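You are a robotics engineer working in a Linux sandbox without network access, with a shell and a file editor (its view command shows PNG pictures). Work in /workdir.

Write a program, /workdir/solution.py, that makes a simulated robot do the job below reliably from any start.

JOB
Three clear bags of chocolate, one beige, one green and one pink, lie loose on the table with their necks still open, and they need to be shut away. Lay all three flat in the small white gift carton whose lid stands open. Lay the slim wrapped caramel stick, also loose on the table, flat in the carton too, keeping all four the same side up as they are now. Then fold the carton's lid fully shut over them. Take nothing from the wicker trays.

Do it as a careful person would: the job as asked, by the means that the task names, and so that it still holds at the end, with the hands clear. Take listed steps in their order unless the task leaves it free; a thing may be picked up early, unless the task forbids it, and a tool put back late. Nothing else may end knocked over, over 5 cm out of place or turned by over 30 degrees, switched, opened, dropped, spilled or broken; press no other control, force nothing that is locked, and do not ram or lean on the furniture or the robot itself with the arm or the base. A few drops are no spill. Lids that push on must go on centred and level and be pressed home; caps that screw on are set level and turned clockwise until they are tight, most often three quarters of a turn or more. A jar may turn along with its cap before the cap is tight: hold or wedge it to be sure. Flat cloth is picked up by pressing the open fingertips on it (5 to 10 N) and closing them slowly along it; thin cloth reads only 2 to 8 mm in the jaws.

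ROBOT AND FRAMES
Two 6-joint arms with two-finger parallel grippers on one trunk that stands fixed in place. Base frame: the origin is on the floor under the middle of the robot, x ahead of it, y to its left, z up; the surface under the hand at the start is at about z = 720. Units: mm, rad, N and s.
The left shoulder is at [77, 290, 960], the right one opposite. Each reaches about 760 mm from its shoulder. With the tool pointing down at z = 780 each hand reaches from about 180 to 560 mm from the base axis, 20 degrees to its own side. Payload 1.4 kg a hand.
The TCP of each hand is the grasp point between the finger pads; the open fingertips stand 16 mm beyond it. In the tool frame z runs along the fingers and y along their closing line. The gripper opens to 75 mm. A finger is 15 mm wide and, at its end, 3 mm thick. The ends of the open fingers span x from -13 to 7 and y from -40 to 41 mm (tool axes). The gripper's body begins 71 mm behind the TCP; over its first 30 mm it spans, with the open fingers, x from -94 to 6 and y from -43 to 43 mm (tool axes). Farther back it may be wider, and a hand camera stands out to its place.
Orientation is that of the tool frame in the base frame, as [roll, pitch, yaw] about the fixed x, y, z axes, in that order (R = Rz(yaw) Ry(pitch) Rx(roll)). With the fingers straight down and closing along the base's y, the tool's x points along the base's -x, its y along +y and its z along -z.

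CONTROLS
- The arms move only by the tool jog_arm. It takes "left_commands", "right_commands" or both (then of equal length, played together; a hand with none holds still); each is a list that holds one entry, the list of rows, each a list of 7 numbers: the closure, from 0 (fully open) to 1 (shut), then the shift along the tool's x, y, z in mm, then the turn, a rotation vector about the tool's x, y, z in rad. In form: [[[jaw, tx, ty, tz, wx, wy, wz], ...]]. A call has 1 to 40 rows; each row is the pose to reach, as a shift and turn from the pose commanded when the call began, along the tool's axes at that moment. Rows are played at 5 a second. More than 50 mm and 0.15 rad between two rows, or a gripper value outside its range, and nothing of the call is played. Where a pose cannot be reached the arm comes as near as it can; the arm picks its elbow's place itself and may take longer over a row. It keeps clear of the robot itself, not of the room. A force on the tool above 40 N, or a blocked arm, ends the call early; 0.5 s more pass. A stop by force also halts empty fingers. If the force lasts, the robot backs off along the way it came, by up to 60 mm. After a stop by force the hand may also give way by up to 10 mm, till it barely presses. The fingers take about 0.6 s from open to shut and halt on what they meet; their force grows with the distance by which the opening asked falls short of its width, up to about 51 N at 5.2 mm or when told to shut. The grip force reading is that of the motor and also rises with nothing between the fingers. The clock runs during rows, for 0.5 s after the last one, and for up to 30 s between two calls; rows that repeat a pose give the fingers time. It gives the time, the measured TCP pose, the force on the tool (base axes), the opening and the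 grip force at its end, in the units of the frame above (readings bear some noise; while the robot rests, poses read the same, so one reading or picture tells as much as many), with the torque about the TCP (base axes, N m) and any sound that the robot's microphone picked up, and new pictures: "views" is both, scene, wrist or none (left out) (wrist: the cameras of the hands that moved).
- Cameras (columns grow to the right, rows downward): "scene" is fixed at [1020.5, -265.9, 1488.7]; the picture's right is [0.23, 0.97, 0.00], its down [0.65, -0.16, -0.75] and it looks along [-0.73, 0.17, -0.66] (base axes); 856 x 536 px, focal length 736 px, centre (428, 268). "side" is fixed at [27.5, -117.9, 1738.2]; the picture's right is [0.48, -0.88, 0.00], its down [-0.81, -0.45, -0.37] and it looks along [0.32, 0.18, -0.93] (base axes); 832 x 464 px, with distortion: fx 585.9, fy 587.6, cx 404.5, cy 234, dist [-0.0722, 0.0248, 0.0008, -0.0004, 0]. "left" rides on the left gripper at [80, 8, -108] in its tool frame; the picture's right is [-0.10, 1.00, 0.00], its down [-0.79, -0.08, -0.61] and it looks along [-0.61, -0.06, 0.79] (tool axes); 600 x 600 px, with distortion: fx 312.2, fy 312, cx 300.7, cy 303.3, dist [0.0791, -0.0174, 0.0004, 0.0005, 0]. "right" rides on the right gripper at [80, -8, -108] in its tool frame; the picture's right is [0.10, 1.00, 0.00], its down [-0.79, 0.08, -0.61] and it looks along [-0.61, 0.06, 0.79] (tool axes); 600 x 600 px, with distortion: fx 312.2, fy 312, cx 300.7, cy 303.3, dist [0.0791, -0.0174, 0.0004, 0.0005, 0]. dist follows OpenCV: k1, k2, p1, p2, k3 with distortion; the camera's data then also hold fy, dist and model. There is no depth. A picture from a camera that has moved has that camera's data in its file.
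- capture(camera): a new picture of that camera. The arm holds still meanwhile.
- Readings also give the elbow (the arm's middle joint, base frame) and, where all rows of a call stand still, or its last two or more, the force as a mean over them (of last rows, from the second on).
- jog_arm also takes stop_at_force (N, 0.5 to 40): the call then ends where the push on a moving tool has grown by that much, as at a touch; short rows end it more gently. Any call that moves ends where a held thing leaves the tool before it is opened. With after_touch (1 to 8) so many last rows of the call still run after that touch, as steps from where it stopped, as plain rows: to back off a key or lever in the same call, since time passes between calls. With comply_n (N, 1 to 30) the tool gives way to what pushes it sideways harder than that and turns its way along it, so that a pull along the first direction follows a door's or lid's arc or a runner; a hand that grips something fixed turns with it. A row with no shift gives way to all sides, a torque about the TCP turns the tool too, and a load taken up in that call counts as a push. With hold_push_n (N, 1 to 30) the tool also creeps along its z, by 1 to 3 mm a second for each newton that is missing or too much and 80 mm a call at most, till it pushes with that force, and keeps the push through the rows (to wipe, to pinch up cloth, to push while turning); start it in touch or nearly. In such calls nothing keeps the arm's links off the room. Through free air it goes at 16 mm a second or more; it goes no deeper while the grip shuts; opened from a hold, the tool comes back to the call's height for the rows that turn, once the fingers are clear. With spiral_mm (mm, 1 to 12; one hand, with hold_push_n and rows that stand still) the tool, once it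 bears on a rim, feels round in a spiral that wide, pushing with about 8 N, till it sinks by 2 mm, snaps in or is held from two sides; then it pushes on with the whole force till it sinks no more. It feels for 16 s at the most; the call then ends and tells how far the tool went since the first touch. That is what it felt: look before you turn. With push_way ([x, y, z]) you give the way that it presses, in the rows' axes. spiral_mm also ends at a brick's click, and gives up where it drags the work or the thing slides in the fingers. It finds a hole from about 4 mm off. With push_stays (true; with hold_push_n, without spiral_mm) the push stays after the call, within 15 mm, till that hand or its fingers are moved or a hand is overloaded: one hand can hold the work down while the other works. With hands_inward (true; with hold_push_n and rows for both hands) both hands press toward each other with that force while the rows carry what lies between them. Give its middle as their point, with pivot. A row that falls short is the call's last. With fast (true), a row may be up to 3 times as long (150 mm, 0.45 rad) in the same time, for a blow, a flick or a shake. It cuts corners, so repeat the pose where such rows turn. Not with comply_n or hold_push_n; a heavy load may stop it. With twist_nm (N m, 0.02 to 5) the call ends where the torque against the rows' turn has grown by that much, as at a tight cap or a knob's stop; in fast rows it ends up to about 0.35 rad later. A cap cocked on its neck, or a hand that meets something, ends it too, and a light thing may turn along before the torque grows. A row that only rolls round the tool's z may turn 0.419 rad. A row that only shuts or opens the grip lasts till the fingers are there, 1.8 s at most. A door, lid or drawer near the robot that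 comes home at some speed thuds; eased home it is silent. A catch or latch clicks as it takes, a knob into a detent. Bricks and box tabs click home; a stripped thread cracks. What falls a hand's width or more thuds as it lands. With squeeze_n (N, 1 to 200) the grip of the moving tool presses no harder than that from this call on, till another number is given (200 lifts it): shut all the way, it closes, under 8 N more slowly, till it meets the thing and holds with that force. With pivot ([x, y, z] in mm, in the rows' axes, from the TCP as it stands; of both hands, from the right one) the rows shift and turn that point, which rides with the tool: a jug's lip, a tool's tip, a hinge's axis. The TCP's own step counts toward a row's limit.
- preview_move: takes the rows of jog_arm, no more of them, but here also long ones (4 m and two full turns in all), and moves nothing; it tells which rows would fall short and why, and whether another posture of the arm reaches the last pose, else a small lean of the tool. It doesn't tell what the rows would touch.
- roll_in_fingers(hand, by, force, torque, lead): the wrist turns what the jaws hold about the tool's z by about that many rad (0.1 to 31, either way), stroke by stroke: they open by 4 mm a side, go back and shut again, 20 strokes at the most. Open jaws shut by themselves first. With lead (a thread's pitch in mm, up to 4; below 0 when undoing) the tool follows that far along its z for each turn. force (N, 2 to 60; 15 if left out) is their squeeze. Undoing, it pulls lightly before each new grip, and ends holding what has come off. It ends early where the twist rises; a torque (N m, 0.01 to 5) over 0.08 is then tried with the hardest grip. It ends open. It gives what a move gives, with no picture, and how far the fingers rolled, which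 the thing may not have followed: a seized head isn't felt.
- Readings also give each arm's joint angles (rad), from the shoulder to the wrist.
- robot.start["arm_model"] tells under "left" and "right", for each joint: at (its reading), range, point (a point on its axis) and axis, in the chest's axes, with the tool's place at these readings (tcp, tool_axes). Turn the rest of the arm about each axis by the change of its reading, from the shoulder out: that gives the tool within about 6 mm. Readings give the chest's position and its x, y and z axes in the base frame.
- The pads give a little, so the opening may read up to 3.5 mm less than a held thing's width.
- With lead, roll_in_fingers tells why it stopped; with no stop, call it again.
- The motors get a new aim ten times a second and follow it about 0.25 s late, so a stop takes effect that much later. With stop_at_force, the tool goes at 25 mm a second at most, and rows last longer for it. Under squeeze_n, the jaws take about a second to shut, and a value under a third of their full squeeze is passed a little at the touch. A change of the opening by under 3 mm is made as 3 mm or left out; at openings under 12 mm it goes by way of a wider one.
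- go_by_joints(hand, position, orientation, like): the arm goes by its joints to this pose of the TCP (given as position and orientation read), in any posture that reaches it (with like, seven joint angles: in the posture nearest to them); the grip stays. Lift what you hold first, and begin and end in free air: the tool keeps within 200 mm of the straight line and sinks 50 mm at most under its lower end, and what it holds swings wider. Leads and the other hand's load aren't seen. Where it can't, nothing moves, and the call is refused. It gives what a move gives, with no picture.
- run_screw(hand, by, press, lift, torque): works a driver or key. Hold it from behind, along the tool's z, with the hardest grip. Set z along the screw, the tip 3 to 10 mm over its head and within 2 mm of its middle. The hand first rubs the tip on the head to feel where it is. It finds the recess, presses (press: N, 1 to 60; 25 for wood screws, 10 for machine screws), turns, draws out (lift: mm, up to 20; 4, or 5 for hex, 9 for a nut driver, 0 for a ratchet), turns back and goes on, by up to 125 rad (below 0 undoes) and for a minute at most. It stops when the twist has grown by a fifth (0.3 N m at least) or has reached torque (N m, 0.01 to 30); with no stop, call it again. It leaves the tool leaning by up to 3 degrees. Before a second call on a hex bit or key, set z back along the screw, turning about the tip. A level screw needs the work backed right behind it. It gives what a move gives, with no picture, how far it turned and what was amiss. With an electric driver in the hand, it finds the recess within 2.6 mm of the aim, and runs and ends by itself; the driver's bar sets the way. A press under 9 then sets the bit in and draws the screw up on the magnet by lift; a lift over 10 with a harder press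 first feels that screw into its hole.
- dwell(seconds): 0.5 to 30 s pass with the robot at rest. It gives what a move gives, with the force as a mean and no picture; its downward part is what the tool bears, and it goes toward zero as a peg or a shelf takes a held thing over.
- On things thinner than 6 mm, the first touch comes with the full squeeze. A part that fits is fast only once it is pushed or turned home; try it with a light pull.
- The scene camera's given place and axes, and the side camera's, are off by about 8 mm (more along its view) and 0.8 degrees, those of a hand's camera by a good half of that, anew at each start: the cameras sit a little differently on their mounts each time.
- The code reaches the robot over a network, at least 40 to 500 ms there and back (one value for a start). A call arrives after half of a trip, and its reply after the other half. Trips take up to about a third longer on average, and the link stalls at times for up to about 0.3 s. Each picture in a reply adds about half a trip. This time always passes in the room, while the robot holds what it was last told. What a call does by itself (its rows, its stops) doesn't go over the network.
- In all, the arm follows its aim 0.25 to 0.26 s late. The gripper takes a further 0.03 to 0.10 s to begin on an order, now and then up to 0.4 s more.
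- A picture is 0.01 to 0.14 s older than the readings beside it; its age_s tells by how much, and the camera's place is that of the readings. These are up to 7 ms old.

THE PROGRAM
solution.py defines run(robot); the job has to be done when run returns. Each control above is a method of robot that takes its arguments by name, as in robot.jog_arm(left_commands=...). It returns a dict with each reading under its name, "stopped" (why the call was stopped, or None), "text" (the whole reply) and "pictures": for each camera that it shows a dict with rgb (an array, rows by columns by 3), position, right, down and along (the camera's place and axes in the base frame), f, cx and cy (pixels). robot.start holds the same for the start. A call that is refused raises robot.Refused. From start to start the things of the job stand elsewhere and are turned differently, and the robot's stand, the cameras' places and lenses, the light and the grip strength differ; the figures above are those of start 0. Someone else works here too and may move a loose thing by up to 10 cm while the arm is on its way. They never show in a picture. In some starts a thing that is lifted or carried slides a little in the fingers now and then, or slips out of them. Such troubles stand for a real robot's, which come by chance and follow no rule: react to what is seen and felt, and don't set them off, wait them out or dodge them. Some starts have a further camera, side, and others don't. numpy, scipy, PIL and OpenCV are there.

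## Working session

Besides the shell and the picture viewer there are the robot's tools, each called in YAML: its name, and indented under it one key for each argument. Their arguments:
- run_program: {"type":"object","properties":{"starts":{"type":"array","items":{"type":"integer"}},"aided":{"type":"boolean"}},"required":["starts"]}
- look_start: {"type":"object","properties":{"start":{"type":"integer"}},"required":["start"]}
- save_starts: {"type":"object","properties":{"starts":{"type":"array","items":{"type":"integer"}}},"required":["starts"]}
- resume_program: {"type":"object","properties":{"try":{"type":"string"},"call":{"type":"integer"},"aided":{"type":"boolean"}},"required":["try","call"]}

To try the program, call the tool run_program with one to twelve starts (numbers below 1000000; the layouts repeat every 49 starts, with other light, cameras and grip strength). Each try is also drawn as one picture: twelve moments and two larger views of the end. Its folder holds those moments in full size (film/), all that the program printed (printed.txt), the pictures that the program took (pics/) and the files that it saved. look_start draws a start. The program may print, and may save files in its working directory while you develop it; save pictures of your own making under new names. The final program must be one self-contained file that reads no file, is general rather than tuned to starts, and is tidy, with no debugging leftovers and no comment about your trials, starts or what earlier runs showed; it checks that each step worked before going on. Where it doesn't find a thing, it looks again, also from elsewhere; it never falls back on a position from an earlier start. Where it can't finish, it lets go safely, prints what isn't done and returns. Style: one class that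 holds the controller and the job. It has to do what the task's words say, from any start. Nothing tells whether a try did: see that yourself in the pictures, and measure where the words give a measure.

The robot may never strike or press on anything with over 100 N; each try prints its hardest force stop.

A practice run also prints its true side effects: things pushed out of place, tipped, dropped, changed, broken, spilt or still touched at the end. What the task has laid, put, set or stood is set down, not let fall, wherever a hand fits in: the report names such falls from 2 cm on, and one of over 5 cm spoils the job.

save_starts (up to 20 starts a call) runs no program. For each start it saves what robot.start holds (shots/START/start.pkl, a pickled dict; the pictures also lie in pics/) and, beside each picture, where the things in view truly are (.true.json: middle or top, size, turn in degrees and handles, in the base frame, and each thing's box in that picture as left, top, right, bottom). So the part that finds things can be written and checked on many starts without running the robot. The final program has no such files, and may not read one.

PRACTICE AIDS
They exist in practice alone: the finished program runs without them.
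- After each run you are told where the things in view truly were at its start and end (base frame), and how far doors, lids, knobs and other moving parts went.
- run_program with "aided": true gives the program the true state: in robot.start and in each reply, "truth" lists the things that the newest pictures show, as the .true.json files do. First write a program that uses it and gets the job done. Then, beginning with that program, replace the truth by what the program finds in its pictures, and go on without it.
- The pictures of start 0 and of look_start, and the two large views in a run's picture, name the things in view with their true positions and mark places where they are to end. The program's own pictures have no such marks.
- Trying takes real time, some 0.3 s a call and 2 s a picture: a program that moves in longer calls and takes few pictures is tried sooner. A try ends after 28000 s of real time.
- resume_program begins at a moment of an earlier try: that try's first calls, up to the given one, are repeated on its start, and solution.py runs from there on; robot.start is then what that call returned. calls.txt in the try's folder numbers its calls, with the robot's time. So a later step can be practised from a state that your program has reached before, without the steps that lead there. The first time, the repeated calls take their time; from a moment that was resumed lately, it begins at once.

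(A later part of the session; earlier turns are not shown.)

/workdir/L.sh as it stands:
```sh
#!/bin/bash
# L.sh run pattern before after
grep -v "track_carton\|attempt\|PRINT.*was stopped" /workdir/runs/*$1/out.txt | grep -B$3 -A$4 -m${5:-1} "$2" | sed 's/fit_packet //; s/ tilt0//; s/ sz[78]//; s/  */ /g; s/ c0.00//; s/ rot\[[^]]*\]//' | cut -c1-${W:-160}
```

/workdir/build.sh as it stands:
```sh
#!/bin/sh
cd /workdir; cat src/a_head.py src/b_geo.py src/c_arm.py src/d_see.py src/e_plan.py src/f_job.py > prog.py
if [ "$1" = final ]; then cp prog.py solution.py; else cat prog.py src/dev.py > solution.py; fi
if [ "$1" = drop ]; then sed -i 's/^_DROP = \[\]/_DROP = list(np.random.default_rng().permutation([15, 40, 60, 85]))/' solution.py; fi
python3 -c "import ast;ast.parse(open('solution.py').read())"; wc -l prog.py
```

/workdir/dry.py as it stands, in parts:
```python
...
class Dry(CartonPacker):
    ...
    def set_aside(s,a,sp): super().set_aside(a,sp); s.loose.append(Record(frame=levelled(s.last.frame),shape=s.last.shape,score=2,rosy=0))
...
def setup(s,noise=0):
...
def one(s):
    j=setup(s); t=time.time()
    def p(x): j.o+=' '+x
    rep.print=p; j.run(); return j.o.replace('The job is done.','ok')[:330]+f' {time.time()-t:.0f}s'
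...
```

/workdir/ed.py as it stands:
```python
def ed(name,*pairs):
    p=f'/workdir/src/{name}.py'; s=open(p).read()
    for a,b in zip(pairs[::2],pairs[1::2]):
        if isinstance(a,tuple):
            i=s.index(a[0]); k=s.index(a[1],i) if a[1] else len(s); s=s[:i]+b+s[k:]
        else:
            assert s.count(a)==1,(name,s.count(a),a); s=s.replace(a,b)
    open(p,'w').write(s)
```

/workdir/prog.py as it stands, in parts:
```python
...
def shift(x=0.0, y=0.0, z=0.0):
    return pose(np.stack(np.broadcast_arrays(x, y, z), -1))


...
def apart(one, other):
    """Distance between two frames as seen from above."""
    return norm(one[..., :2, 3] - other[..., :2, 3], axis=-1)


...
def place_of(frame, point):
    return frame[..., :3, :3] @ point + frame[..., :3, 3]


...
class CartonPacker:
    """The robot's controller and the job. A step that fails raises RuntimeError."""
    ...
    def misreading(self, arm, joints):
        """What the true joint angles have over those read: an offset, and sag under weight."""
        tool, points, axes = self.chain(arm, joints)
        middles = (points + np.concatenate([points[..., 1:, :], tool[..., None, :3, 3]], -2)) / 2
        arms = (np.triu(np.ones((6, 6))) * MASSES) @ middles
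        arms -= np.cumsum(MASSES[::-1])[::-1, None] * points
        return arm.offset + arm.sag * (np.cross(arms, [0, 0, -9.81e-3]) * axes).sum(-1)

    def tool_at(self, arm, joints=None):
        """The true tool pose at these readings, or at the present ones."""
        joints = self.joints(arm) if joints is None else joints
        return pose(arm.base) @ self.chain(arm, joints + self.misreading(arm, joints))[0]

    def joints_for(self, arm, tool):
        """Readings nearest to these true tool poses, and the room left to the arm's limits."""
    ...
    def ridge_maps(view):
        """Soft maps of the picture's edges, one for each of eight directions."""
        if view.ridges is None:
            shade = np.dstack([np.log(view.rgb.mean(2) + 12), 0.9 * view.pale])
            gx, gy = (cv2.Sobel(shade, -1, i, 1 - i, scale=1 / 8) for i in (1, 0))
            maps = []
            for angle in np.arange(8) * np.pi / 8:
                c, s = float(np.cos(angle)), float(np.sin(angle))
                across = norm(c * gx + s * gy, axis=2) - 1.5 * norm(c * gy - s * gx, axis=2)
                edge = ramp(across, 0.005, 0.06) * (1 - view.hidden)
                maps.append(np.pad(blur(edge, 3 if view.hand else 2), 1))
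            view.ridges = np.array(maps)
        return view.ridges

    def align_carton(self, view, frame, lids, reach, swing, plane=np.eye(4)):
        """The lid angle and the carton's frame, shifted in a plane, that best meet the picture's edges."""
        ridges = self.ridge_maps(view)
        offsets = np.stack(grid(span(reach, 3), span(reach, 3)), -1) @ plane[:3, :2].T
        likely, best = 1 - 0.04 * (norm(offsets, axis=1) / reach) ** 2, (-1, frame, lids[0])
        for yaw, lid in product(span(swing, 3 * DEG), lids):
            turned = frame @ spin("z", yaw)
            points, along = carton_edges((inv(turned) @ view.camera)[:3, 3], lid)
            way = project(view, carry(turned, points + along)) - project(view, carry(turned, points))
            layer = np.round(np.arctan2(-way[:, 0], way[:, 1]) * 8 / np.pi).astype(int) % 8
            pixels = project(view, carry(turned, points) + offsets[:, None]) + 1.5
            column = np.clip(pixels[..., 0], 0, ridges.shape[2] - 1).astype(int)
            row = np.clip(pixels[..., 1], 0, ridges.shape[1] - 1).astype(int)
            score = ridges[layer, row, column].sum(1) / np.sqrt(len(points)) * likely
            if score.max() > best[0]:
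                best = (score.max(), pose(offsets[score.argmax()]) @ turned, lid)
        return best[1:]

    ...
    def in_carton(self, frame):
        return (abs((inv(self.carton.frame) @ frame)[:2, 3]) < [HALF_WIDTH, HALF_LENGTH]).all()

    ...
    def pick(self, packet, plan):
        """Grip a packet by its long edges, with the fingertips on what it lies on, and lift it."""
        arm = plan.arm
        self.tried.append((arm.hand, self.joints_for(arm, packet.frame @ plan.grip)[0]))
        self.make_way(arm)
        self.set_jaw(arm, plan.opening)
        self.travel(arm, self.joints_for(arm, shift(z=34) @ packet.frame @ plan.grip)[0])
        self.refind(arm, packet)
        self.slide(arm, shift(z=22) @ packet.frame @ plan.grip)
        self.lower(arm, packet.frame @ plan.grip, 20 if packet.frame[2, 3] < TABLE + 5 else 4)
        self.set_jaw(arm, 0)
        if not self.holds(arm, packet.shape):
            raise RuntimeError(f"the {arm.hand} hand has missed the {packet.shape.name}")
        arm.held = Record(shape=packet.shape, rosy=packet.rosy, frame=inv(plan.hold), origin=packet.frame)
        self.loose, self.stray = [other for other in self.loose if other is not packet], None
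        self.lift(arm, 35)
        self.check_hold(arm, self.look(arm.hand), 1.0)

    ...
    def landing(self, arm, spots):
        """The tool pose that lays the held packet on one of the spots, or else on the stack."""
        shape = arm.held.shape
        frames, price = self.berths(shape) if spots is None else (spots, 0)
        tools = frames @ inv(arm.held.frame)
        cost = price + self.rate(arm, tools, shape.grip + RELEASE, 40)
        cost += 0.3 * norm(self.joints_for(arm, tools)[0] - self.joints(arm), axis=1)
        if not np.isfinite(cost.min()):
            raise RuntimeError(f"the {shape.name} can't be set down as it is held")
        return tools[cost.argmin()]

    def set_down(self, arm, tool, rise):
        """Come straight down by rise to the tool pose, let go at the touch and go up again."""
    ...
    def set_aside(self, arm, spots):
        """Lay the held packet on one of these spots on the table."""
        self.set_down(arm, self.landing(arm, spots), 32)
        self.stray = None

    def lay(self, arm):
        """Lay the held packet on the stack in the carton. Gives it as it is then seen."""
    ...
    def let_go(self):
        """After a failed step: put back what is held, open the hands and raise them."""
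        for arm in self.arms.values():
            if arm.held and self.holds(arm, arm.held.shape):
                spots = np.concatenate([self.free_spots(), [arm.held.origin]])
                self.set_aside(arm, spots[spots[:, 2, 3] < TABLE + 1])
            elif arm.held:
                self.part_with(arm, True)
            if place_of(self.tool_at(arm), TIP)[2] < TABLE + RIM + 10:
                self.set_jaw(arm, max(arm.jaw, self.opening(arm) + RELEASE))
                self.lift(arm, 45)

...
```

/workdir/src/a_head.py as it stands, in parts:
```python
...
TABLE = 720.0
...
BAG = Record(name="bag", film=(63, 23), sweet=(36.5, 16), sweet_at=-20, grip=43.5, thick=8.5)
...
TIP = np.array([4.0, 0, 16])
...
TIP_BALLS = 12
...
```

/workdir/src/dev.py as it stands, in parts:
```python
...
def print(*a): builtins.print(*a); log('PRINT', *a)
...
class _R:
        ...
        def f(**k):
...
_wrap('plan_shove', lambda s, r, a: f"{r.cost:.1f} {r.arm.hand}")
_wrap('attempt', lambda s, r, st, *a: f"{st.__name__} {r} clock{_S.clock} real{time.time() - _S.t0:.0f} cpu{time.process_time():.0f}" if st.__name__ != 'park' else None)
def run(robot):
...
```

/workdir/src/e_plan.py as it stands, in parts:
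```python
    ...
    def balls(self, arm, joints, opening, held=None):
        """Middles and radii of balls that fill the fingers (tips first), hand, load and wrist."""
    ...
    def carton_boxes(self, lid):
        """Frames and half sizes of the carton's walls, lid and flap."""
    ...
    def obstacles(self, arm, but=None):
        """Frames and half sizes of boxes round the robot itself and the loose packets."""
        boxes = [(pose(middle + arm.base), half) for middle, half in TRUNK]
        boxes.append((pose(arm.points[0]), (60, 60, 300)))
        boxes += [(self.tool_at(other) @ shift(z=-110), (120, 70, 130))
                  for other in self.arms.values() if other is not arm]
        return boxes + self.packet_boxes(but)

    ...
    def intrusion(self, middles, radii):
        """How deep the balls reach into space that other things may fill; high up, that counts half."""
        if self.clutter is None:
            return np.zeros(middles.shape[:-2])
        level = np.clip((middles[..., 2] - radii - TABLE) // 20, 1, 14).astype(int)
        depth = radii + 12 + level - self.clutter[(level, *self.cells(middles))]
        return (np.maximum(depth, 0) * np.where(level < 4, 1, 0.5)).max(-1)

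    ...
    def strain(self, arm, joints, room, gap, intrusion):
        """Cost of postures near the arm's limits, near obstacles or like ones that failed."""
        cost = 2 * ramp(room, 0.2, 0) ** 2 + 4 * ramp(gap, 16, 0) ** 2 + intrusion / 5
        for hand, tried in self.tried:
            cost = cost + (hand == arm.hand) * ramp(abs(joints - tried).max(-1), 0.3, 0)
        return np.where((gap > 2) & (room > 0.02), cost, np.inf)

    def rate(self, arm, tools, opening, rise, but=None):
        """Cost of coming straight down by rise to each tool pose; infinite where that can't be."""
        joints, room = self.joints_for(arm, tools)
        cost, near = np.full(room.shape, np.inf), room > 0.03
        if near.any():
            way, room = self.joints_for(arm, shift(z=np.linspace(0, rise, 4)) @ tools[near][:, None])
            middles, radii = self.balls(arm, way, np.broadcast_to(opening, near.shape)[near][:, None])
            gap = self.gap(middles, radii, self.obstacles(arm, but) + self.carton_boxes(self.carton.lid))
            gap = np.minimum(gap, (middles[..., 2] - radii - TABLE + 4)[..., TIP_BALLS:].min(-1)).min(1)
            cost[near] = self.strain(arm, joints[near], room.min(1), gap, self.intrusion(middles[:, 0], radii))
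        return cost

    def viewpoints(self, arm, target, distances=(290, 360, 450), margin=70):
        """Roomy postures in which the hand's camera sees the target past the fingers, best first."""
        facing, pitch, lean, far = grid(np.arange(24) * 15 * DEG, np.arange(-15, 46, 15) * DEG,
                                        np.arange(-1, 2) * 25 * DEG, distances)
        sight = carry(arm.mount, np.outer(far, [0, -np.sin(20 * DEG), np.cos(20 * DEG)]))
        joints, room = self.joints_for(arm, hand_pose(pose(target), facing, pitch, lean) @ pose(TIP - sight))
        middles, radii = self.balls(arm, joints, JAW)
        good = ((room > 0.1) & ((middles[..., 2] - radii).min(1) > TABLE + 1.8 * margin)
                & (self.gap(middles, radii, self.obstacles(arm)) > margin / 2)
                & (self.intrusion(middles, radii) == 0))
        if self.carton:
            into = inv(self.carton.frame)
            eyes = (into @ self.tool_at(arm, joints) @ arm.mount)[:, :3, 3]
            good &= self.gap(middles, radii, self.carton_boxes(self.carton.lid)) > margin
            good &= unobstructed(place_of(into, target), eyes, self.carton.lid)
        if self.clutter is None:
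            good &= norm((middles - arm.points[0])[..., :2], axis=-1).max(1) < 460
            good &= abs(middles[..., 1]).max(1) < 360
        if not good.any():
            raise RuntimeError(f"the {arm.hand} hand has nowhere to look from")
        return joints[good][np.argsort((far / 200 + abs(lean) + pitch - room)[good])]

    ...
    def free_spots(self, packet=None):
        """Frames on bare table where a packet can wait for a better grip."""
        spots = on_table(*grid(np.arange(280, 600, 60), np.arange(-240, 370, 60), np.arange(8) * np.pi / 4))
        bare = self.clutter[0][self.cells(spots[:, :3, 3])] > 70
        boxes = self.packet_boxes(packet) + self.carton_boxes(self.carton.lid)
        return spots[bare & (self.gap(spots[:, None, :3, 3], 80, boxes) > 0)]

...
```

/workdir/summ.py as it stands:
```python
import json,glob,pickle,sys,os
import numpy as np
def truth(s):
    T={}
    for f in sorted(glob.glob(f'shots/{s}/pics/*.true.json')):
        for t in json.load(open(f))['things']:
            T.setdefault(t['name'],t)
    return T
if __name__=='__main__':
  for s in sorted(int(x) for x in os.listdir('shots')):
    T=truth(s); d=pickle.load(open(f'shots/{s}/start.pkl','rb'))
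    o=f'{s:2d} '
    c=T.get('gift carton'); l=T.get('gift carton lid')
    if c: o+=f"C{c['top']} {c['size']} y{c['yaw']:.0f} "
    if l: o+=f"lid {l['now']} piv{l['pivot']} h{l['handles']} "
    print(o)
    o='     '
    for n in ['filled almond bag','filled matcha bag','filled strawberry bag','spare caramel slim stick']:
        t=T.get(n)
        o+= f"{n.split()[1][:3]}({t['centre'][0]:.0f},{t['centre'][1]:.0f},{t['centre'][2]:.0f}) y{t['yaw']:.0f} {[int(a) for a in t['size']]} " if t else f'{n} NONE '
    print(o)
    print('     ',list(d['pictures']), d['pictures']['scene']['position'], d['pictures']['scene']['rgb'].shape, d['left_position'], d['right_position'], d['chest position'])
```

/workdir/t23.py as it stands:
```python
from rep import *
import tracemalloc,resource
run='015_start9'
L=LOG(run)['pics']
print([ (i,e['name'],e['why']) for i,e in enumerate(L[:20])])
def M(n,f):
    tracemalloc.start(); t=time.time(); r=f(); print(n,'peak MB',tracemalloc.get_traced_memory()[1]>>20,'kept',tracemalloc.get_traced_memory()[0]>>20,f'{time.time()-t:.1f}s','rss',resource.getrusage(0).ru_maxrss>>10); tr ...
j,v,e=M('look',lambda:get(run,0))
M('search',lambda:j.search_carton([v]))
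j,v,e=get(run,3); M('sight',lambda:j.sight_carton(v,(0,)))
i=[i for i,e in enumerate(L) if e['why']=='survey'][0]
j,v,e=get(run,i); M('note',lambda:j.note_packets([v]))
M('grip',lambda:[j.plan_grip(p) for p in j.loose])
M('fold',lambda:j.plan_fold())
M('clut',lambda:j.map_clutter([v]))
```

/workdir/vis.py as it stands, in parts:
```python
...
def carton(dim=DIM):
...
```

View /workdir/v/a.png

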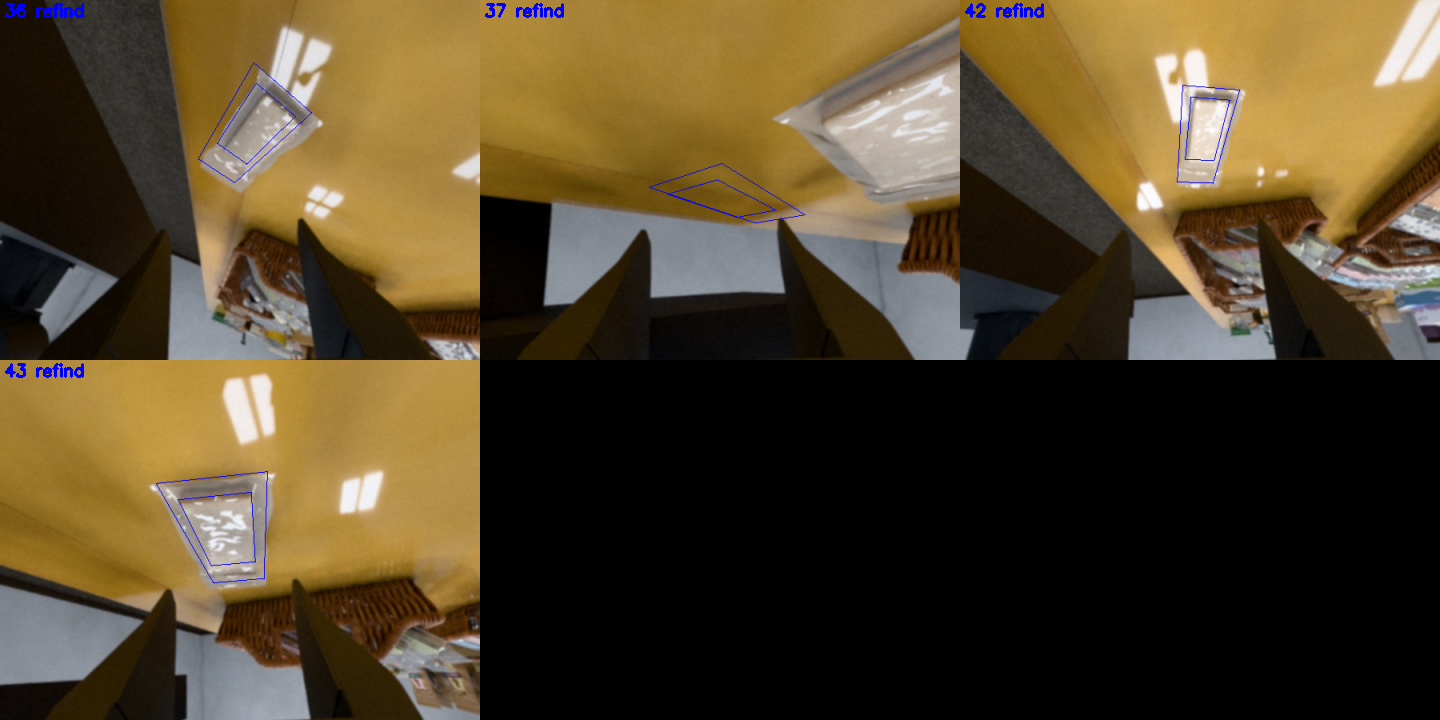

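```bash
cd /workdir && export OMP_NUM_THREADS=1 OPENBLAS_NUM_THREADS=1 && python3 - <<'E'
from ed import ed
ed('e_plan', ('    def rate(self', '    def viewpoints'), '''    def rate(self, arm, tools, opening, rise, but=None):
        """Cost of coming straight down by rise to each tool pose; infinite where that can't be."""
        joints, room = self.joints_for(arm, tools)
        cost, near = np.full(room.shape, np.inf), room > 0.03
        if not near.any():
            return cost
        joints, opening = joints[near], np.broadcast_to(opening, near.shape)[near]
        boxes = self.obstacles(arm, but) + self.carton_boxes(self.carton.lid)
        way, room = self.joints_for(arm, shift(z=np.linspace(rise, 0, 4))[:, None] @ tools[near])
        # The robot keeps off its own trunk by the pose that it reads, not by the true one.
        gap = self.gap(*self.balls(arm, joints - self.misreading(arm, joints), opening), boxes[:1]) - 6
        for posture in way:
            middles, radii = self.balls(arm, posture, opening)
            over_table = (middles[..., 2] - radii - TABLE + 4)[:, TIP_BALLS:].min(1)
            gap = np.min([gap, over_table, self.gap(middles, radii, boxes)], 0)
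        cost[near] = self.strain(arm, joints, room.min(0), gap, self.intrusion(middles, radii))
        return cost

''')
ed('d_see', 'view.ridges = np.array(maps)', 'view.ridges = np.array(maps, np.float16)',
   'ridges[layer, row, column].sum(1) /', 'ridges[layer, row, column].sum(1, float) /')
ed('f_job', 'frame=inv(plan.hold), origin=packet.frame)', 'frame=inv(plan.hold),\n                          origin=packet.frame @ plan.hold)',
 '''        """The tool pose that lays the held packet on one of the spots, or else on the stack."""''',
 '''        """The tool pose that lays the held packet on the stack or, given spots, on one or else back."""''',
 '''        if not np.isfinite(cost.min()):
            raise RuntimeError(f"the {shape.name} can't be set down as it is held")
        return tools[cost.argmin()]
''', '''        if np.isfinite(cost).any():
            return tools[cost.argmin()]
        if spots is None:
            raise RuntimeError(f"the {shape.name} can't be laid in as it is held")
        return arm.held.origin
''',
 '''        self.set_down(arm, self.landing(arm, spots), 32)
        self.stray = None
''', '''        self.set_down(arm, self.landing(arm, spots), 32)
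        if not self.in_carton(self.stray.frame):
            self.stray = None
''',
 '''                spots = np.concatenate([self.free_spots(), [arm.held.origin]])
                self.set_aside(arm, spots[spots[:, 2, 3] < TABLE + 1])
''', '''                self.set_aside(arm, self.free_spots())
''')
ed('dev', "cpu{time.process_time():.0f}", "cpu{time.process_time():.0f} rss{__import__('resource').getrusage(0).ru_maxrss >> 10}")
E
./build.sh; python3 t23.py | tail -7; python3 dry.py 9 18 22 20 109 118 122 120 10 28 | cut -c1-220
```

```text
1398 prog.py
look peak MB 40 kept 18 0.1s rss 146
search peak MB 44 kept 7 0.9s rss 177
sight peak MB 57 kept 5 2.9s rss 193
note peak MB 31 kept 0 1.3s rss 193
grip peak MB 72 kept 2 3.4s rss 225
fold peak MB 76 kept 3 0.6s rss 225
clut peak MB 17 kept 0 0.0s rss 225
 9 |0.0l |0.0r ninf |3.5l p38 s20 [8:8] ^150 |0.4l F0.0 ok 21s
18* |0.2l ninf |5.4r p-30 s-20 RELAY |0.1r ninf SHOVE0.6 |2.4r p-15 s-30 ^185 |1.1l F0.0 ok 47s
22 |0.0r |0.1l n2.3 NUDGE |0.0r |2.2l p45 s20 F0.0 ok 27s
20* |0.0r ^186 |0.7l ninf |6.7r p-30 s30 RELAY Setback: the right arm has no clear way. |1.1r ^194 |0.4l F0.0 ok 35s
109 |0.0l |0.0r |2.6r p15 s30 |0.4l F0.1 ok 20s
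118* |0.1l ninf |4.9r p-22 s-20 ^115 ninf SHOVE0.6 |2.4r p-15 s-30 ^185 |1.2l F0.0 ok 32s
122 |0.0r |0.1l ninf |4.9l p45 s0 |1.9l F0.0 ok 23s
120* |0.0r ^178 |0.8l ninf |5.7r p-30 s20 RELAY |0.0r ^193 |0.7l F0.0 ok 35s
10 |0.1r |1.0l ninf |3.4l p-22 s10 |0.0l F0.0 ok 25s
28* |1.4r [8:9] ^151 [4:3] ninf |3.8l p-15 s-30 ^173 ninf |3.7l p-22 s0 |0.0l F0.0 ok 26s
```

```bash
cd /workdir && export OMP_NUM_THREADS=1 OPENBLAS_NUM_THREADS=1 && cat > t25.py <<'E'
from dry import *
import traceback
o=CartonPacker.route
def route(s,a,g):
    try: return o(s,a,g)
    except RuntimeError:
        w=s.W; c,l=CartonPacker.toll(s,a,w); w=w[c.argmin()]
        builtins.print([f.name for f in traceback.extract_stack()][-6:],'\n',w, l[c.argmin()], l.min())
        Q=np.concatenate([np.linspace(w[i],w[i+1],n) for i,n in enumerate((8,11,16,11,8))]); m,r=s.balls(a,Q,s.opening(a),a.held)
        builtins.print('tip',place_of(s.tool_at(a,w),TIP).round())
        builtins.print('obst',s.gap(m,r,s.obstacles(a)).round()); builtins.print('cart',s.gap(m,r,s.carton_boxes(s.carton.lid)).round()); builtins.print('intr',s.intrusion(m,r).round())
        raise
CartonPacker.route=route
t=Dry.toll
def toll(s,a,w): s.W=w.copy(); return t(s,a,w)
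Dry.toll=toll
for s in sys.argv[1:]: builtins.print(one(int(s)))
j=setup(0); a=j.arms['left']; a.held=Record(shape=BAG,frame=np.eye(4),origin=1); builtins.print(j.landing(a,np.zeros((0,4,4))))
E
python3 t25.py 20
```

```text
['set_aside', 'set_aside', 'set_down', 'travel', 'route', 'route'] 
 [[ 0.11  0.69  2.09  0.87  1.45  0.22]
 [ 0.06  0.63  1.96  0.99  1.54  1.09]
 [ 0.45  1.15  0.57  1.32  1.72 -0.29]
 [ 0.6   1.16  0.8   0.79  1.77 -1.99]
 [ 1.11  1.11  1.03  0.8   2.19 -1.87]
 [ 1.21  1.19  1.02  0.73  2.06 -1.98]] 34.0 19.5
tip [[ 222. -248.  755.]
 [ 281. -240.  772.]
 [ 521. -125.  830.]
 [ 615.  -13.  803.]
 [ 431.  126.  802.]
 [ 372.  180.  752.]]
obst [ -4.  -4.  -4.  -4.  -4.   4.  18.  34.  34.  56.  79. 104. 129. 156. 183. 206. 226. 244. 250. 250. 244. 238. 232. 226. 221. 215. 209. 204. 198. 193. 187. 182. 177. 171. 166. 166. 141.
 116.  91.  68.  48.  31.  22.  23.  28.  35.  35.  38.  41.  44.  47.  46.  38.  30.]
cart [123. 120. 118. 118. 114. 100.  87.  76.  76.  76.  78.  82.  86.  75.  64.  52.  42.  33.  26.  26.  26.  25.  25.  27.  29.  29.  31.  32.  34.  35.  38.  40.  40.  40.  41.  41.  48.
  51.  58.  52.  45.  38.  33.  34.  34.  39.  39.  37.  37.  36.  37.  42.  50.  59.]
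intr [ 0.  0.  0.  3.  3.  8.  8.  8.  8.  4.  8. 24. 29. 24. 30. 24. 22. 16. 15. 15. 29. 39. 55. 68. 68. 60. 58. 40. 48. 32.  6.  2.  0.  0.  0.  0.  5.  9.  0.  0.  0.  0.  0.  0.  0.  0.  0.
  0.  0.  0.  0.  0.  0.  0.]
20* |0.0r ^186 |0.7l ninf |6.7r p-30 s30 RELAY Setback: the right arm has no clear way. |1.1r ^194 |0.4l F0.0 ok 35s
1
```

```bash
cd /workdir && export OMP_NUM_THREADS=1 OPENBLAS_NUM_THREADS=1 && python3 - <<'E'
from ed import ed
ed('e_plan', ('        lack = np.maximum(np.minimum(wanted', '    def route'), '''        short, intrusion = np.maximum(np.minimum(wanted, 22) - gap, 0), self.intrusion(middles, radii)
        lack = np.maximum(short.max(1), (intrusion.max(1) - intrusion[:, [0, -1]].max(1)) / 2)
        cost = gone[:, -1] + 15 * lack ** 2 + 60 * short.mean(1) + 5 * np.maximum(30 - gap, 0).mean(1)
        cost += 20 * np.maximum(steps - 30, 0).max(1) + 10 * intrusion.max(1) + 40 * intrusion.mean(1)
        if arm.held:
            cost += (steps * np.maximum(middles[:, 1:, 0, 2] - TABLE - 75, 0)).sum(1) / 20
        return cost, lack

''', '''            onward = np.dstack([onward] + [3 + rest + (rest + awkward + onward).min() for rest in rests])
''', '''            onward = np.dstack([onward] + [2.5 + apart(spot, frame) / 300 + (rest + awkward + onward).min()
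                                           + rest for spot, rest in zip(spots[1:], rests)])
''')
ed('f_job', 'except (RuntimeError, self.robot.Refused) as', 'except (RuntimeError, np.linalg.LinAlgError, self.robot.Refused) as')
E
./build.sh; python3 dry.py 20 120 220 18 218 7 29 25 125 28 128 1 101 4 104 16 | cut -c1-220
```

```text
1399 prog.py
20* |0.0r ^193 |0.7l ninf |6.9r p-30 s30 RELAY |0.0r ^185 |0.4l F0.0 ok 34s
120* |0.0r ^193 |0.8l ninf |5.7r p-30 s20 RELAY ^172 |0.0r ^193 |0.7l F0.0 ok 34s
220* |0.0r ^193 |0.8l ninf |6.5r p-30 s20 RELAY ^154 |0.0r ^193 |0.5l F0.0 ok 33s
18* |0.2l ninf |5.7r p-30 s-20 RELAY |0.1r ninf SHOVE0.6 |2.4r p-15 s-30 ^185 |1.1l F0.0 ok 46s
218* |0.2l ninf |5.7r p-30 s-20 RELAY |0.1r ninf SHOVE0.6 |2.4r p-15 s-30 ^185 |1.1l F0.0 ok 46s
 7* |0.4r |0.7r n1.7 NUDGE |0.5r [4:1] ^222 n3.5 NUDGE n3.3 NUDGE |1.6r ^193 F0.1 ok 51s
29* |0.2l |0.5l ^116 n3.1 |3.1r p7 s0 RELAY |0.1l |0.4l ^115 F0.0 ok 29s
25* |0.2l |1.2l [6:3] ^184 |2.7r p-15 s0 ^196 |0.2l F0.2 ok 12s
125* |0.2l |1.3l [4:4] |2.7r p-15 s0 ^194 |0.2l F0.2 ok 13s
28* |1.4r [8:7] ^199 [4:3] ninf |3.8l p-15 s-30 ^173 ninf |3.7l p-22 s0 |0.0l F0.0 ok 24s
128* |2.4r p-15 s-20 [8:0] ^226 ninf |4.1r p-15 s-30 [4:2] ninf |3.8l p-22 s0 |0.1l F0.0 ok 25s
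 1* |0.0l |0.0r |0.2r n4.4 |3.6l p45 s-10 ^193 F0.5 ok 25s
101* |0.0l |0.0r |0.2r |3.0l p45 s-10 [5:1] ^196 F0.5 ok 21s
 4* |0.0r |0.0l |1.1r |0.0l Finf SHOVE0.6 F1.8 ok 22s
104* |0.0r |0.0l |1.1r |0.0l Finf SHOVE0.6 F1.6 ok 22s
16* |0.0l |0.4l n1.9 NUDGE |0.1l ^112 |0.3l F0.0 ok 29s
```

run_program:
  starts: [1,26,23,13,14,5]
  aided: true

```text
start 1: the program ran to its end; ended at 719 s after 274 calls; force stops 0; side effects: none; picture: runs/016_start1/film.png
truly, at the start (base frame, mm): filled almond bag middle [432.0, -157.0, 724.0], turned 106.0 degrees; gift carton top [420.0, 78.0, 722.0], turned -3.0 degrees; filled matcha bag middle [331.0, -273.0, 724.0], turned -121.0 degrees; filled strawberry bag middle [425.0, 255.0, 724.0], turned 31.0 degrees; spare caramel slim stick middle [630.0, 189.0, 723.0], turned 159.0 degrees; gift carton lid middle [503.0, 73.0, 810.0], turned to 120.1 degrees (shut 0.0, open 150.0); lemon cake middle [302.0, -498.0, 762.0], turned -97.0 degrees; berry cake middle [266.0, -497.0, 759.0], turned -97.0 degrees; berry cake middle [236.0, -494.0, 760.0], turned -97.0 degrees; lemon cake middle [331.0, -500.0, 762.0], turned -97.0 degrees; lemon cake middle [361.0, -503.0, 764.0], turned -97.0 degrees; white cake middle [298.0, -552.0, 762.0], turned -97.0 degrees; pistachio cake middle [266.0, -554.0, 761.0], turned -97.0 degrees; pistachio cake middle [236.0, -550.0, 761.0], turned -97.0 degrees; white cake middle [330.0, -554.0, 764.0], turned -97.0 degrees; gift carton middle [420.0, 78.0, 739.0], turned -3.0 degrees
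truly, at the end (base frame, mm): filled almond bag middle [429.0, 76.0, 745.0], turned 178.0 degrees; gift carton top [425.0, 75.0, 722.0], turned -3.0 degrees; filled matcha bag middle [429.0, 88.0, 737.0], turned -3.0 degrees; filled strawberry bag middle [426.0, 73.0, 728.0], turned -3.0 degrees; spare caramel slim stick middle [425.0, 57.0, 753.0], turned 178.0 degrees; gift carton lid middle [422.0, 76.0, 759.0], turned to -0.0 degrees (shut 0.0, open 150.0); lemon cake middle [331.0, -500.0, 762.0], turned -97.0 degrees; lemon cake middle [302.0, -498.0, 762.0], turned -97.0 degrees; lemon cake middle [361.0, -503.0, 764.0], turned -97.0 degrees; blueberry name card middle [525.0, -339.0, 734.0], turned -99.0 degrees; caramel name card middle [515.0, -407.0, 734.0], turned -99.0 degrees; white cake middle [330.0, -554.0, 764.0], turned -97.0 degrees; white cake middle [361.0, -557.0, 768.0], turned -97.0 degrees; white cake middle [298.0, -552.0, 762.0], turned -97.0 degrees; blueberry chocolate bar middle [574.0, -349.0, 755.0], turned -103.0 degrees; pistachio cake middle [266.0, -554.0, 761.0], turned -97.0 degrees
truly, parts that move: gift carton lid turns from 0 (shut) to 150 (open) degrees: 120.1 at the start, -0 to 120.7 on the way, -0 at the end; spray bottle trigger turns from 0 (shut) to 20 (open) degrees: -0 at the start, -0 to -0 on the way, -0 at the end
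Setback: the caramel stick has slipped out of the left hand.
The job is done.

start 26: the program ran to its end; ended at 590 s after 249 calls; force stops 0; side effects: none; picture: runs/016_start26/film.png
truly, at the start (base frame, mm): filled almond bag middle [340.0, -132.0, 724.0], turned -158.0 degrees; gift carton top [504.0, 44.0, 722.0], turned -110.0 degrees; filled matcha bag middle [531.0, -279.0, 724.0], turned -87.0 degrees; filled strawberry bag middle [444.0, 279.0, 724.0], turned -14.0 degrees; spare caramel slim stick middle [647.0, 99.0, 723.0], turned -7.0 degrees; gift carton lid middle [475.0, -35.0, 810.0], turned to 120.1 degrees (shut 0.0, open 150.0); gift carton middle [504.0, 44.0, 739.0], turned -110.0 degrees; berry cake middle [430.0, -431.0, 760.0], turned -94.0 degrees; berry cake middle [460.0, -433.0, 759.0], turned -95.0 degrees; lemon cake middle [496.0, -432.0, 762.0], turned -95.0 degrees; cake menu card middle [393.0, -473.0, 757.0], turned -95.0 degrees; lemon cake middle [525.0, -433.0, 762.0], turned -95.0 degrees; pistachio cake middle [432.0, -487.0, 761.0], turned -95.0 degrees; lemon cake middle [555.0, -435.0, 764.0], turned -95.0 degrees; pistachio cake middle [462.0, -490.0, 761.0], turned -95.0 degrees
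truly, at the end (base frame, mm): filled almond bag middle [524.0, 40.0, 737.0], turned -110.0 degrees; gift carton top [513.0, 44.0, 722.0], turned -110.0 degrees; filled matcha bag middle [521.0, 42.0, 745.0], turned -111.0 degrees; filled strawberry bag middle [516.0, 36.0, 728.0], turned 69.0 degrees; spare caramel slim stick middle [531.0, 36.0, 753.0], turned 70.0 degrees; gift carton lid middle [515.0, 47.0, 759.0], turned to -0.0 degrees (shut 0.0, open 150.0); berry cake middle [430.0, -431.0, 760.0], turned -94.0 degrees; berry cake middle [460.0, -433.0, 759.0], turned -95.0 degrees; cake menu card middle [393.0, -473.0, 757.0], turned -95.0 degrees; lemon cake middle [496.0, -432.0, 762.0], turned -95.0 degrees; pistachio cake middle [432.0, -487.0, 761.0], turned -95.0 degrees; pistachio cake middle [462.0, -490.0, 761.0], turned -95.0 degrees; lemon cake middle [525.0, -433.0, 762.0], turned -95.0 degrees; white cake middle [494.0, -487.0, 762.0], turned -95.0 degrees; lemon cake middle [555.0, -435.0, 764.0], turned -95.0 degrees; white cake middle [526.0, -487.0, 764.0], turned -95.0 degrees
truly, parts that move: gift carton lid turns from 0 (shut) to 150 (open) degrees: 120.1 at the start, -0 to 120.7 on the way, -0 at the end
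Setback: the bag is not where it was seen.
Setback: the right arm was stopped: stopped in row 27 (right hand): the held thing left the tool; the commanded pose is now the measured one.
The job is done.

start 23: the program ran to its end; ended at 587 s after 259 calls; force stops 0; side effects: none; picture: runs/016_start23/film.png
truly, at the start (base frame, mm): filled almond bag middle [213.0, -49.0, 724.0], turned 19.0 degrees; gift carton top [445.0, 61.0, 722.0], turned -100.0 degrees; filled matcha bag middle [327.0, -93.0, 724.0], turned 176.0 degrees; filled strawberry bag middle [222.0, 248.0, 724.0], turned 49.0 degrees; spare caramel slim stick middle [566.0, 355.0, 723.0], turned 126.0 degrees; gift carton lid middle [431.0, -22.0, 810.0], turned to 120.1 degrees (shut 0.0, open 150.0); gift carton middle [445.0, 61.0, 739.0], turned -100.0 degrees; sponge middle [566.0, 473.0, 736.0]; berry cake middle [329.0, -409.0, 760.0], turned -88.0 degrees; berry cake middle [359.0, -408.0, 759.0], turned -89.0 degrees; lemon cake middle [395.0, -404.0, 762.0], turned -88.0 degrees; blueberry name card middle [592.0, -215.0, 734.0], turned -91.0 degrees; lemon cake middle [424.0, -401.0, 762.0], turned -89.0 degrees; lemon cake middle [454.0, -400.0, 764.0], turned -89.0 degrees
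truly, at the end (base frame, mm): filled almond bag middle [450.0, 68.0, 745.0], turned 84.0 degrees; gift carton top [446.0, 62.0, 722.0], turned -100.0 degrees; filled matcha bag middle [449.0, 58.0, 728.0], turned -101.0 degrees; filled strawberry bag middle [452.0, 72.0, 737.0], turned -95.0 degrees; spare caramel slim stick middle [454.0, 60.0, 753.0], turned 81.0 degrees; gift carton lid middle [446.0, 65.0, 759.0], turned to -0.0 degrees (shut 0.0, open 150.0); berry cake middle [329.0, -409.0, 760.0], turned -88.0 degrees; berry cake middle [359.0, -408.0, 759.0], turned -89.0 degrees; lemon cake middle [395.0, -404.0, 762.0], turned -88.0 degrees; lemon cake middle [424.0, -401.0, 762.0], turned -89.0 degrees; lemon cake middle [454.0, -400.0, 764.0], turned -89.0 degrees; cake menu card middle [296.0, -455.0, 757.0], turned -89.0 degrees; pistachio cake middle [338.0, -465.0, 761.0], turned -89.0 degrees; pistachio cake middle [367.0, -465.0, 761.0], turned -89.0 degrees; white cake middle [398.0, -458.0, 762.0], turned -89.0 degrees; white cake middle [430.0, -455.0, 764.0], turned -89.0 degrees
truly, parts that move: gift carton lid turns from 0 (shut) to 150 (open) degrees: 120.1 at the start, -0 to 120.6 on the way, -0 at the end; spray bottle trigger turns from 0 (shut) to 20 (open) degrees: -0 at the start, -0 to -0 on the way, -0 at the end
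Setback: the bag is not where it was seen.
Setback: the right hand has missed the bag.
The job is done.

start 13: the program ran to its end; ended at 499 s after 195 calls; force stops 0; side effects: none; picture: runs/016_start13/film.png
truly, at the start (base frame, mm): filled almond bag middle [513.0, -108.0, 724.0], turned 171.0 degrees; gift carton top [314.0, -12.0, 722.0], turned -127.0 degrees; filled matcha bag middle [288.0, -216.0, 724.0], turned 171.0 degrees; filled strawberry bag middle [281.0, 195.0, 724.0], turned 178.0 degrees; spare caramel slim stick middle [413.0, 144.0, 723.0], turned 95.0 degrees; gift carton lid middle [263.0, -79.0, 810.0], turned to 120.1 degrees (shut 0.0, open 150.0); gift carton middle [314.0, -12.0, 739.0], turned -127.0 degrees; berry cake middle [428.0, -440.0, 760.0], turned -84.0 degrees; berry cake middle [458.0, -437.0, 759.0], turned -85.0 degrees; lemon cake middle [494.0, -430.0, 762.0], turned -84.0 degrees; lemon cake middle [523.0, -425.0, 762.0], turned -85.0 degrees; cake menu card middle [399.0, -488.0, 757.0], turned -85.0 degrees; lemon cake middle [552.0, -422.0, 764.0], turned -84.0 degrees; pistachio cake middle [441.0, -496.0, 761.0], turned -85.0 degrees; pistachio cake middle [471.0, -492.0, 761.0], turned -85.0 degrees; white cake middle [501.0, -484.0, 762.0], turned -85.0 degrees
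truly, at the end (base frame, mm): filled almond bag middle [311.0, -15.0, 737.0], turned -128.0 degrees; gift carton top [312.0, -14.0, 722.0], turned -127.0 degrees; filled matcha bag middle [308.0, -13.0, 745.0], turned -129.0 degrees; filled strawberry bag middle [315.0, -13.0, 728.0], turned -128.0 degrees; spare caramel slim stick middle [308.0, -13.0, 753.0], turned 54.0 degrees; gift carton lid middle [314.0, -12.0, 759.0], turned to -0.0 degrees (shut 0.0, open 150.0); berry cake middle [428.0, -440.0, 760.0], turned -84.0 degrees; berry cake middle [458.0, -437.0, 759.0], turned -85.0 degrees; cake menu card middle [399.0, -488.0, 757.0], turned -85.0 degrees; lemon cake middle [494.0, -430.0, 762.0], turned -84.0 degrees; pistachio cake middle [441.0, -496.0, 761.0], turned -85.0 degrees; lemon cake middle [523.0, -425.0, 762.0], turned -85.0 degrees; pistachio cake middle [471.0, -492.0, 761.0], turned -85.0 degrees; white cake middle [501.0, -484.0, 762.0], turned -85.0 degrees; lemon cake middle [552.0, -422.0, 764.0], turned -84.0 degrees; white cake middle [533.0, -478.0, 764.0], turned -84.0 degrees
truly, parts that move: gift carton lid turns from 0 (shut) to 150 (open) degrees: 120.1 at the start, -0 to 120.6 on the way, -0 at the end; spray bottle trigger turns from 0 (shut) to 20 (open) degrees: -0 at the start, -0 to -0 on the way, -0 at the end
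The job is done.

start 14: the program ran to its end; ended at 562 s after 219 calls; force stops 0; side effects: none; picture: runs/016_start14/film.png
truly, at the start (base frame, mm): filled almond bag middle [348.0, -98.0, 724.0], turned -92.0 degrees; gift carton top [307.0, 45.0, 722.0], turned 178.0 degrees; filled matcha bag middle [300.0, -295.0, 724.0], turned 34.0 degrees; filled strawberry bag middle [284.0, 209.0, 724.0], turned -5.0 degrees; spare caramel slim stick middle [545.0, 90.0, 723.0], turned -94.0 degrees; gift carton lid middle [223.0, 47.0, 810.0], turned to 120.1 degrees (shut 0.0, open 150.0); gift carton middle [307.0, 45.0, 739.0], turned 178.0 degrees; blueberry name card middle [615.0, -283.0, 734.0], turned -92.0 degrees; berry cake middle [350.0, -475.0, 760.0], turned -89.0 degrees; berry cake middle [380.0, -474.0, 759.0], turned -90.0 degrees; lemon cake middle [416.0, -470.0, 762.0], turned -89.0 degrees; lemon cake middle [445.0, -468.0, 762.0], turned -90.0 degrees
truly, at the end (base frame, mm): filled almond bag middle [335.0, 36.0, 737.0], turned -178.0 degrees; gift carton top [334.0, 42.0, 722.0], turned -178.0 degrees; filled matcha bag middle [330.0, 43.0, 745.0], turned -180.0 degrees; filled strawberry bag middle [334.0, 39.0, 728.0], turned -179.0 degrees; spare caramel slim stick middle [329.0, 30.0, 753.0], turned -179.0 degrees; gift carton lid middle [337.0, 42.0, 759.0], turned to -0.0 degrees (shut 0.0, open 150.0); berry cake middle [350.0, -475.0, 760.0], turned -89.0 degrees; berry cake middle [380.0, -474.0, 759.0], turned -90.0 degrees; lemon cake middle [416.0, -470.0, 762.0], turned -89.0 degrees; lemon cake middle [445.0, -468.0, 762.0], turned -90.0 degrees; lemon cake middle [475.0, -467.0, 764.0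], turned -89.0 degrees; cake menu card middle [317.0, -520.0, 757.0], turned -90.0 degrees; pistachio cake middle [358.0, -531.0, 761.0], turned -89.0 degrees; pistachio cake middle [387.0, -530.0, 761.0], turned -90.0 degrees; white cake middle [418.0, -524.0, 762.0], turned -89.0 degrees; white cake middle [450.0, -522.0, 764.0], turned -89.0 degrees
truly, parts that move: gift carton lid turns from 0 (shut) to 150 (open) degrees: 120.1 at the start, -0 to 120.8 on the way, -0 at the end; spray bottle trigger turns from 0 (shut) to 20 (open) degrees: -0 at the start, -0 to -0 on the way, -0 at the end
The job is done.

start 5: the program ran to its end; ended at 450 s after 191 calls; force stops 0; side effects: none; picture: runs/016_start5/film.png
truly, at the start (base frame, mm): filled almond bag middle [284.0, -63.0, 724.0], turned -123.0 degrees; gift carton top [331.0, 106.0, 722.0], turned -54.0 degrees; filled matcha bag middle [447.0, -182.0, 724.0], turned 83.0 degrees; filled strawberry bag middle [251.0, 397.0, 724.0], turned -19.0 degrees; spare caramel slim stick middle [421.0, 337.0, 723.0], turned 46.0 degrees; gift carton lid middle [380.0, 38.0, 810.0], turned to 120.1 degrees (shut 0.0, open 150.0); gift carton middle [331.0, 106.0, 739.0], turned -54.0 degrees; blueberry name card middle [575.0, -195.0, 734.0], turned -89.0 degrees; sponge middle [522.0, 491.0, 736.0]; berry cake middle [320.0, -399.0, 760.0], turned -86.0 degrees; berry cake middle [350.0, -397.0, 759.0], turned -87.0 degrees; lemon cake middle [386.0, -391.0, 762.0], turned -86.0 degrees; blueberry chocolate bar middle [626.0, -195.0, 755.0], turned -93.0 degrees; lemon cake middle [415.0, -388.0, 762.0], turned -87.0 degrees
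truly, at the end (base frame, mm): filled almond bag middle [333.0, 108.0, 745.0], turned -55.0 degrees; gift carton top [331.0, 107.0, 722.0], turned -54.0 degrees; filled matcha bag middle [333.0, 107.0, 728.0], turned 126.0 degrees; filled strawberry bag middle [335.0, 106.0, 737.0], turned -55.0 degrees; spare caramel slim stick middle [338.0, 110.0, 753.0], turned -54.0 degrees; gift carton lid middle [330.0, 110.0, 759.0], turned to -0.0 degrees (shut 0.0, open 150.0); berry cake middle [320.0, -399.0, 760.0], turned -86.0 degrees; berry cake middle [350.0, -397.0, 759.0], turned -87.0 degrees; lemon cake middle [386.0, -391.0, 762.0], turned -86.0 degrees; lemon cake middle [415.0, -388.0, 762.0], turned -87.0 degrees; lemon cake middle [444.0, -385.0, 764.0], turned -86.0 degrees; pistachio cake middle [331.0, -455.0, 761.0], turned -87.0 degrees; cake menu card middle [289.0, -446.0, 757.0], turned -87.0 degrees; pistachio cake middle [360.0, -453.0, 761.0], turned -87.0 degrees; white cake middle [391.0, -445.0, 762.0], turned -87.0 degrees; white cake middle [423.0, -441.0, 764.0], turned -86.0 degrees
truly, parts that move: gift carton lid turns from 0 (shut) to 150 (open) degrees: 120.1 at the start, -0 to 120.5 on the way, -0 at the end; spray bottle trigger turns from 0 (shut) to 20 (open) degrees: -0 at the start, -0 to -0 on the way, -0 at the end
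The job is done.
```

```bash
cd /workdir && rm -rf runs/*/pics; export OMP_NUM_THREADS=1 OPENBLAS_NUM_THREADS=1; grep -h "shut_lid True" runs/016*/out.txt; W=140 ./L.sh 016_start1 Setback 9 22; echo; W=140 ./L.sh 016_start23 "missed" 12 8
```

```text
[272] attempt shut_lid True clock708.9 real1063 cpu156 rss418
[193] attempt shut_lid True clock488.7 real732 cpu102 rss454
[217] attempt shut_lid True clock551.6 real824 cpu111 rss418
[257] attempt shut_lid True clock577.4 real894 cpu113 rss433
[247] attempt shut_lid True clock578.6 real886 cpu120 rss433
[189] attempt shut_lid True clock438.1 real676 cpu96 rss426
[179] slide miss[-1.4 0.3 -2.1]
[185] lower h-0.3 d[ 1.7 -0.4] F[-3.6, 0.3, 1.5]
[193] note_packets p60 car 2.01 [512. 217.] | car 1.26 [772. 342.]
[193] plan_grip 1.3 left p15 s0 l0 a-28 w54 
[195] p61 refind o0.75 s0.58 r0.07 t1.24 moved[ 2. -1. 0.]/0.0 ERR caramel [-1. -0.7 1. ]/-1.0
[195] plan_grip 1.1 left p15 s-20 l0 a-12 w64 
[198] p62 refind o0.59 s0.72 r0.08 t1.20 moved[-4. -3. 0.]/0.0 ERR caramel [-5. -3.7 1. ]/-1.0
[205] lower h2.5 d[-3.4 2.1] F[3.7, -0.8, 1.4]
[206] set_jaw w25.7
[208] PRINT Setback: the caramel stick has slipped out of the left hand.
[216] note_packets p67 car 2.00 [506. 218.] | car 1.25 [771. 341.]
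[225] find_stray p71 s0.65 c1.00 [ 72.8 143.4 10.1]/-86.3 nod-8 ERR caramel [-3.6 -3.8 11.1]/-3.1
[225] plan_grip 0.6 left p7 s10 l0 a-12 w58 
[225] count_in False [ 72.8 143.4 10.1]/-86.3 carton ERR [ 2.2 -0.3 0. ]/0.2
[225] plan_grip 0.6 left p7 s10 l0 a-12 w58 
[227] p72 refind o0.37 s0.73 r0.08 c0.99 t1.38 moved[-3. -2. 0.]/0.0 ERR caramel [-6.6 -5.6 10.6]/-3.1
[227] plan_grip 0.3 left p7 s10 l0 a-12 w58 
[230] p73 refind o0.54 s0.73 r0.08 c1.00 t1.40 moved[-8.1 2.6 0. ]/3.0 ERR caramel [-14.5 -2.6 9.5]/-0.0
[236] lower h-3.0 d[1.5 1.4] F[1.9, -0.5, -0.6]
[237] set_jaw w28.6
[239] p74 pick o0.34 s0.58 r0.08 c0.99 t1.44 moved[18. 0.5 0. ]/1.5 ERR caramel [-0.1 -2.5 8.4]/1.1 tilt2
[241] p75 lay o0.00 s0.74 r0.08 c0.97 t1.24 moved[-15. -0. 0.]/0.0 ERR caramel [-14.9 0.7 8. ]/1.3 tilt8
[241] fit_carton p75 left met53 share0.78 lid121.0 ERR [ 0.1 -0.4 0.4]/0.1
[250] lower h-0.5 d[ 2.1 -0. ] F[-1.1, 1.2, 1.4]
[254] p76 lay o0.00 s0.96 r0.08 c0.98 t1.43 moved[13. -0.7 0. ]/1.5 ERR caramel [-2.7 1.3 0.5]/0.7
[254] count_in True [ 2.1 -15.8 29.5]/-88.4 carton ERR [ 0.1 -0.4 0. ]/0.1
[259] note_packets p80 car 1.27 [771. 343.]
[259] plan_fold 0.9 left x[ 0.1 0.9 -0.5] z[ 0.2 -0.5 -0.9]
[260] set_jaw w0.0
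[265] TEXT None ['heard: thud']
[269] lower h3.8 d[ 3.7 -3.3] F[-0.8, 1.3, 2.5]
[272] fit_carton p81 left met119 share1.00 lid0.0 ERR [ 1.7 -1.4 3.5]/-0.1

[113] plan_grip 5.9 right p45 s0 l4 a-45 w56 
[113] plan_nudge none
[116] p37 refind o0.35 s0.38 r-0.01 t0.69 moved[-0.1 -2. 0. ]/-1.5 ERR almond [ 1.1 -1.2 0. ]/-2.5
[116] PRINT Setback: the bag is not where it was seen.
[124] note_packets p41 car 2.27 [569. 359.] | bag 2.27 [216. -50.]
[124] plan_grip 5.0 right p45 s30 l4 a-28 w75 
[126] p42 refind o0.39 s0.80 r0.00 t1.11 moved[4. 3. 0.]/0.0 ERR almond [2.1 0.9 0. ]/0.5
[126] plan_grip 5.7 right p45 s10 l4 a-45 w60 
[126] plan_nudge none
[129] p43 refind o0.37 s0.41 r-0.00 t0.73 moved[-2. 6. 0.]/0.0 ERR almond [0.1 6.8 0. ]/0.5
[135] lower h6.5 d[-0.5 1.4] F[0.2, -1.8, 1.9]
[136] set_jaw w27.9
[136] PRINT Setback: the right hand has missed the bag.
[144] note_packets p47 car 2.31 [568. 359.] | bag 2.16 [202. -51.]
[144] plan_grip 8.0 right p-30 s30 l-4 a-28 w75 RELAY [ 340. -120. 720.]/135.0
[146] p48 refind o0.44 s0.69 r0.01 t0.99 moved[4. 5. 0.]/0.0 ERR almond [3.4 2. 0. ]/-1.0
[146] plan_grip 9.8 right p-30 s30 l-4 a-28 w75 RELAY [ 340. -120. 720.]/135.0
[146] plan_nudge none
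[148] p49 refind o0.19 s0.82 r0.01 t0.93 moved[-3. 1.1 0. ]/-1.5 ERR almond [0.5 3.2 0. ]/-2.5
[153] lower h10.2 d[4.3 2.9] F[0.0, -0.8, 0.9]
[154] set_jaw w43.1
```

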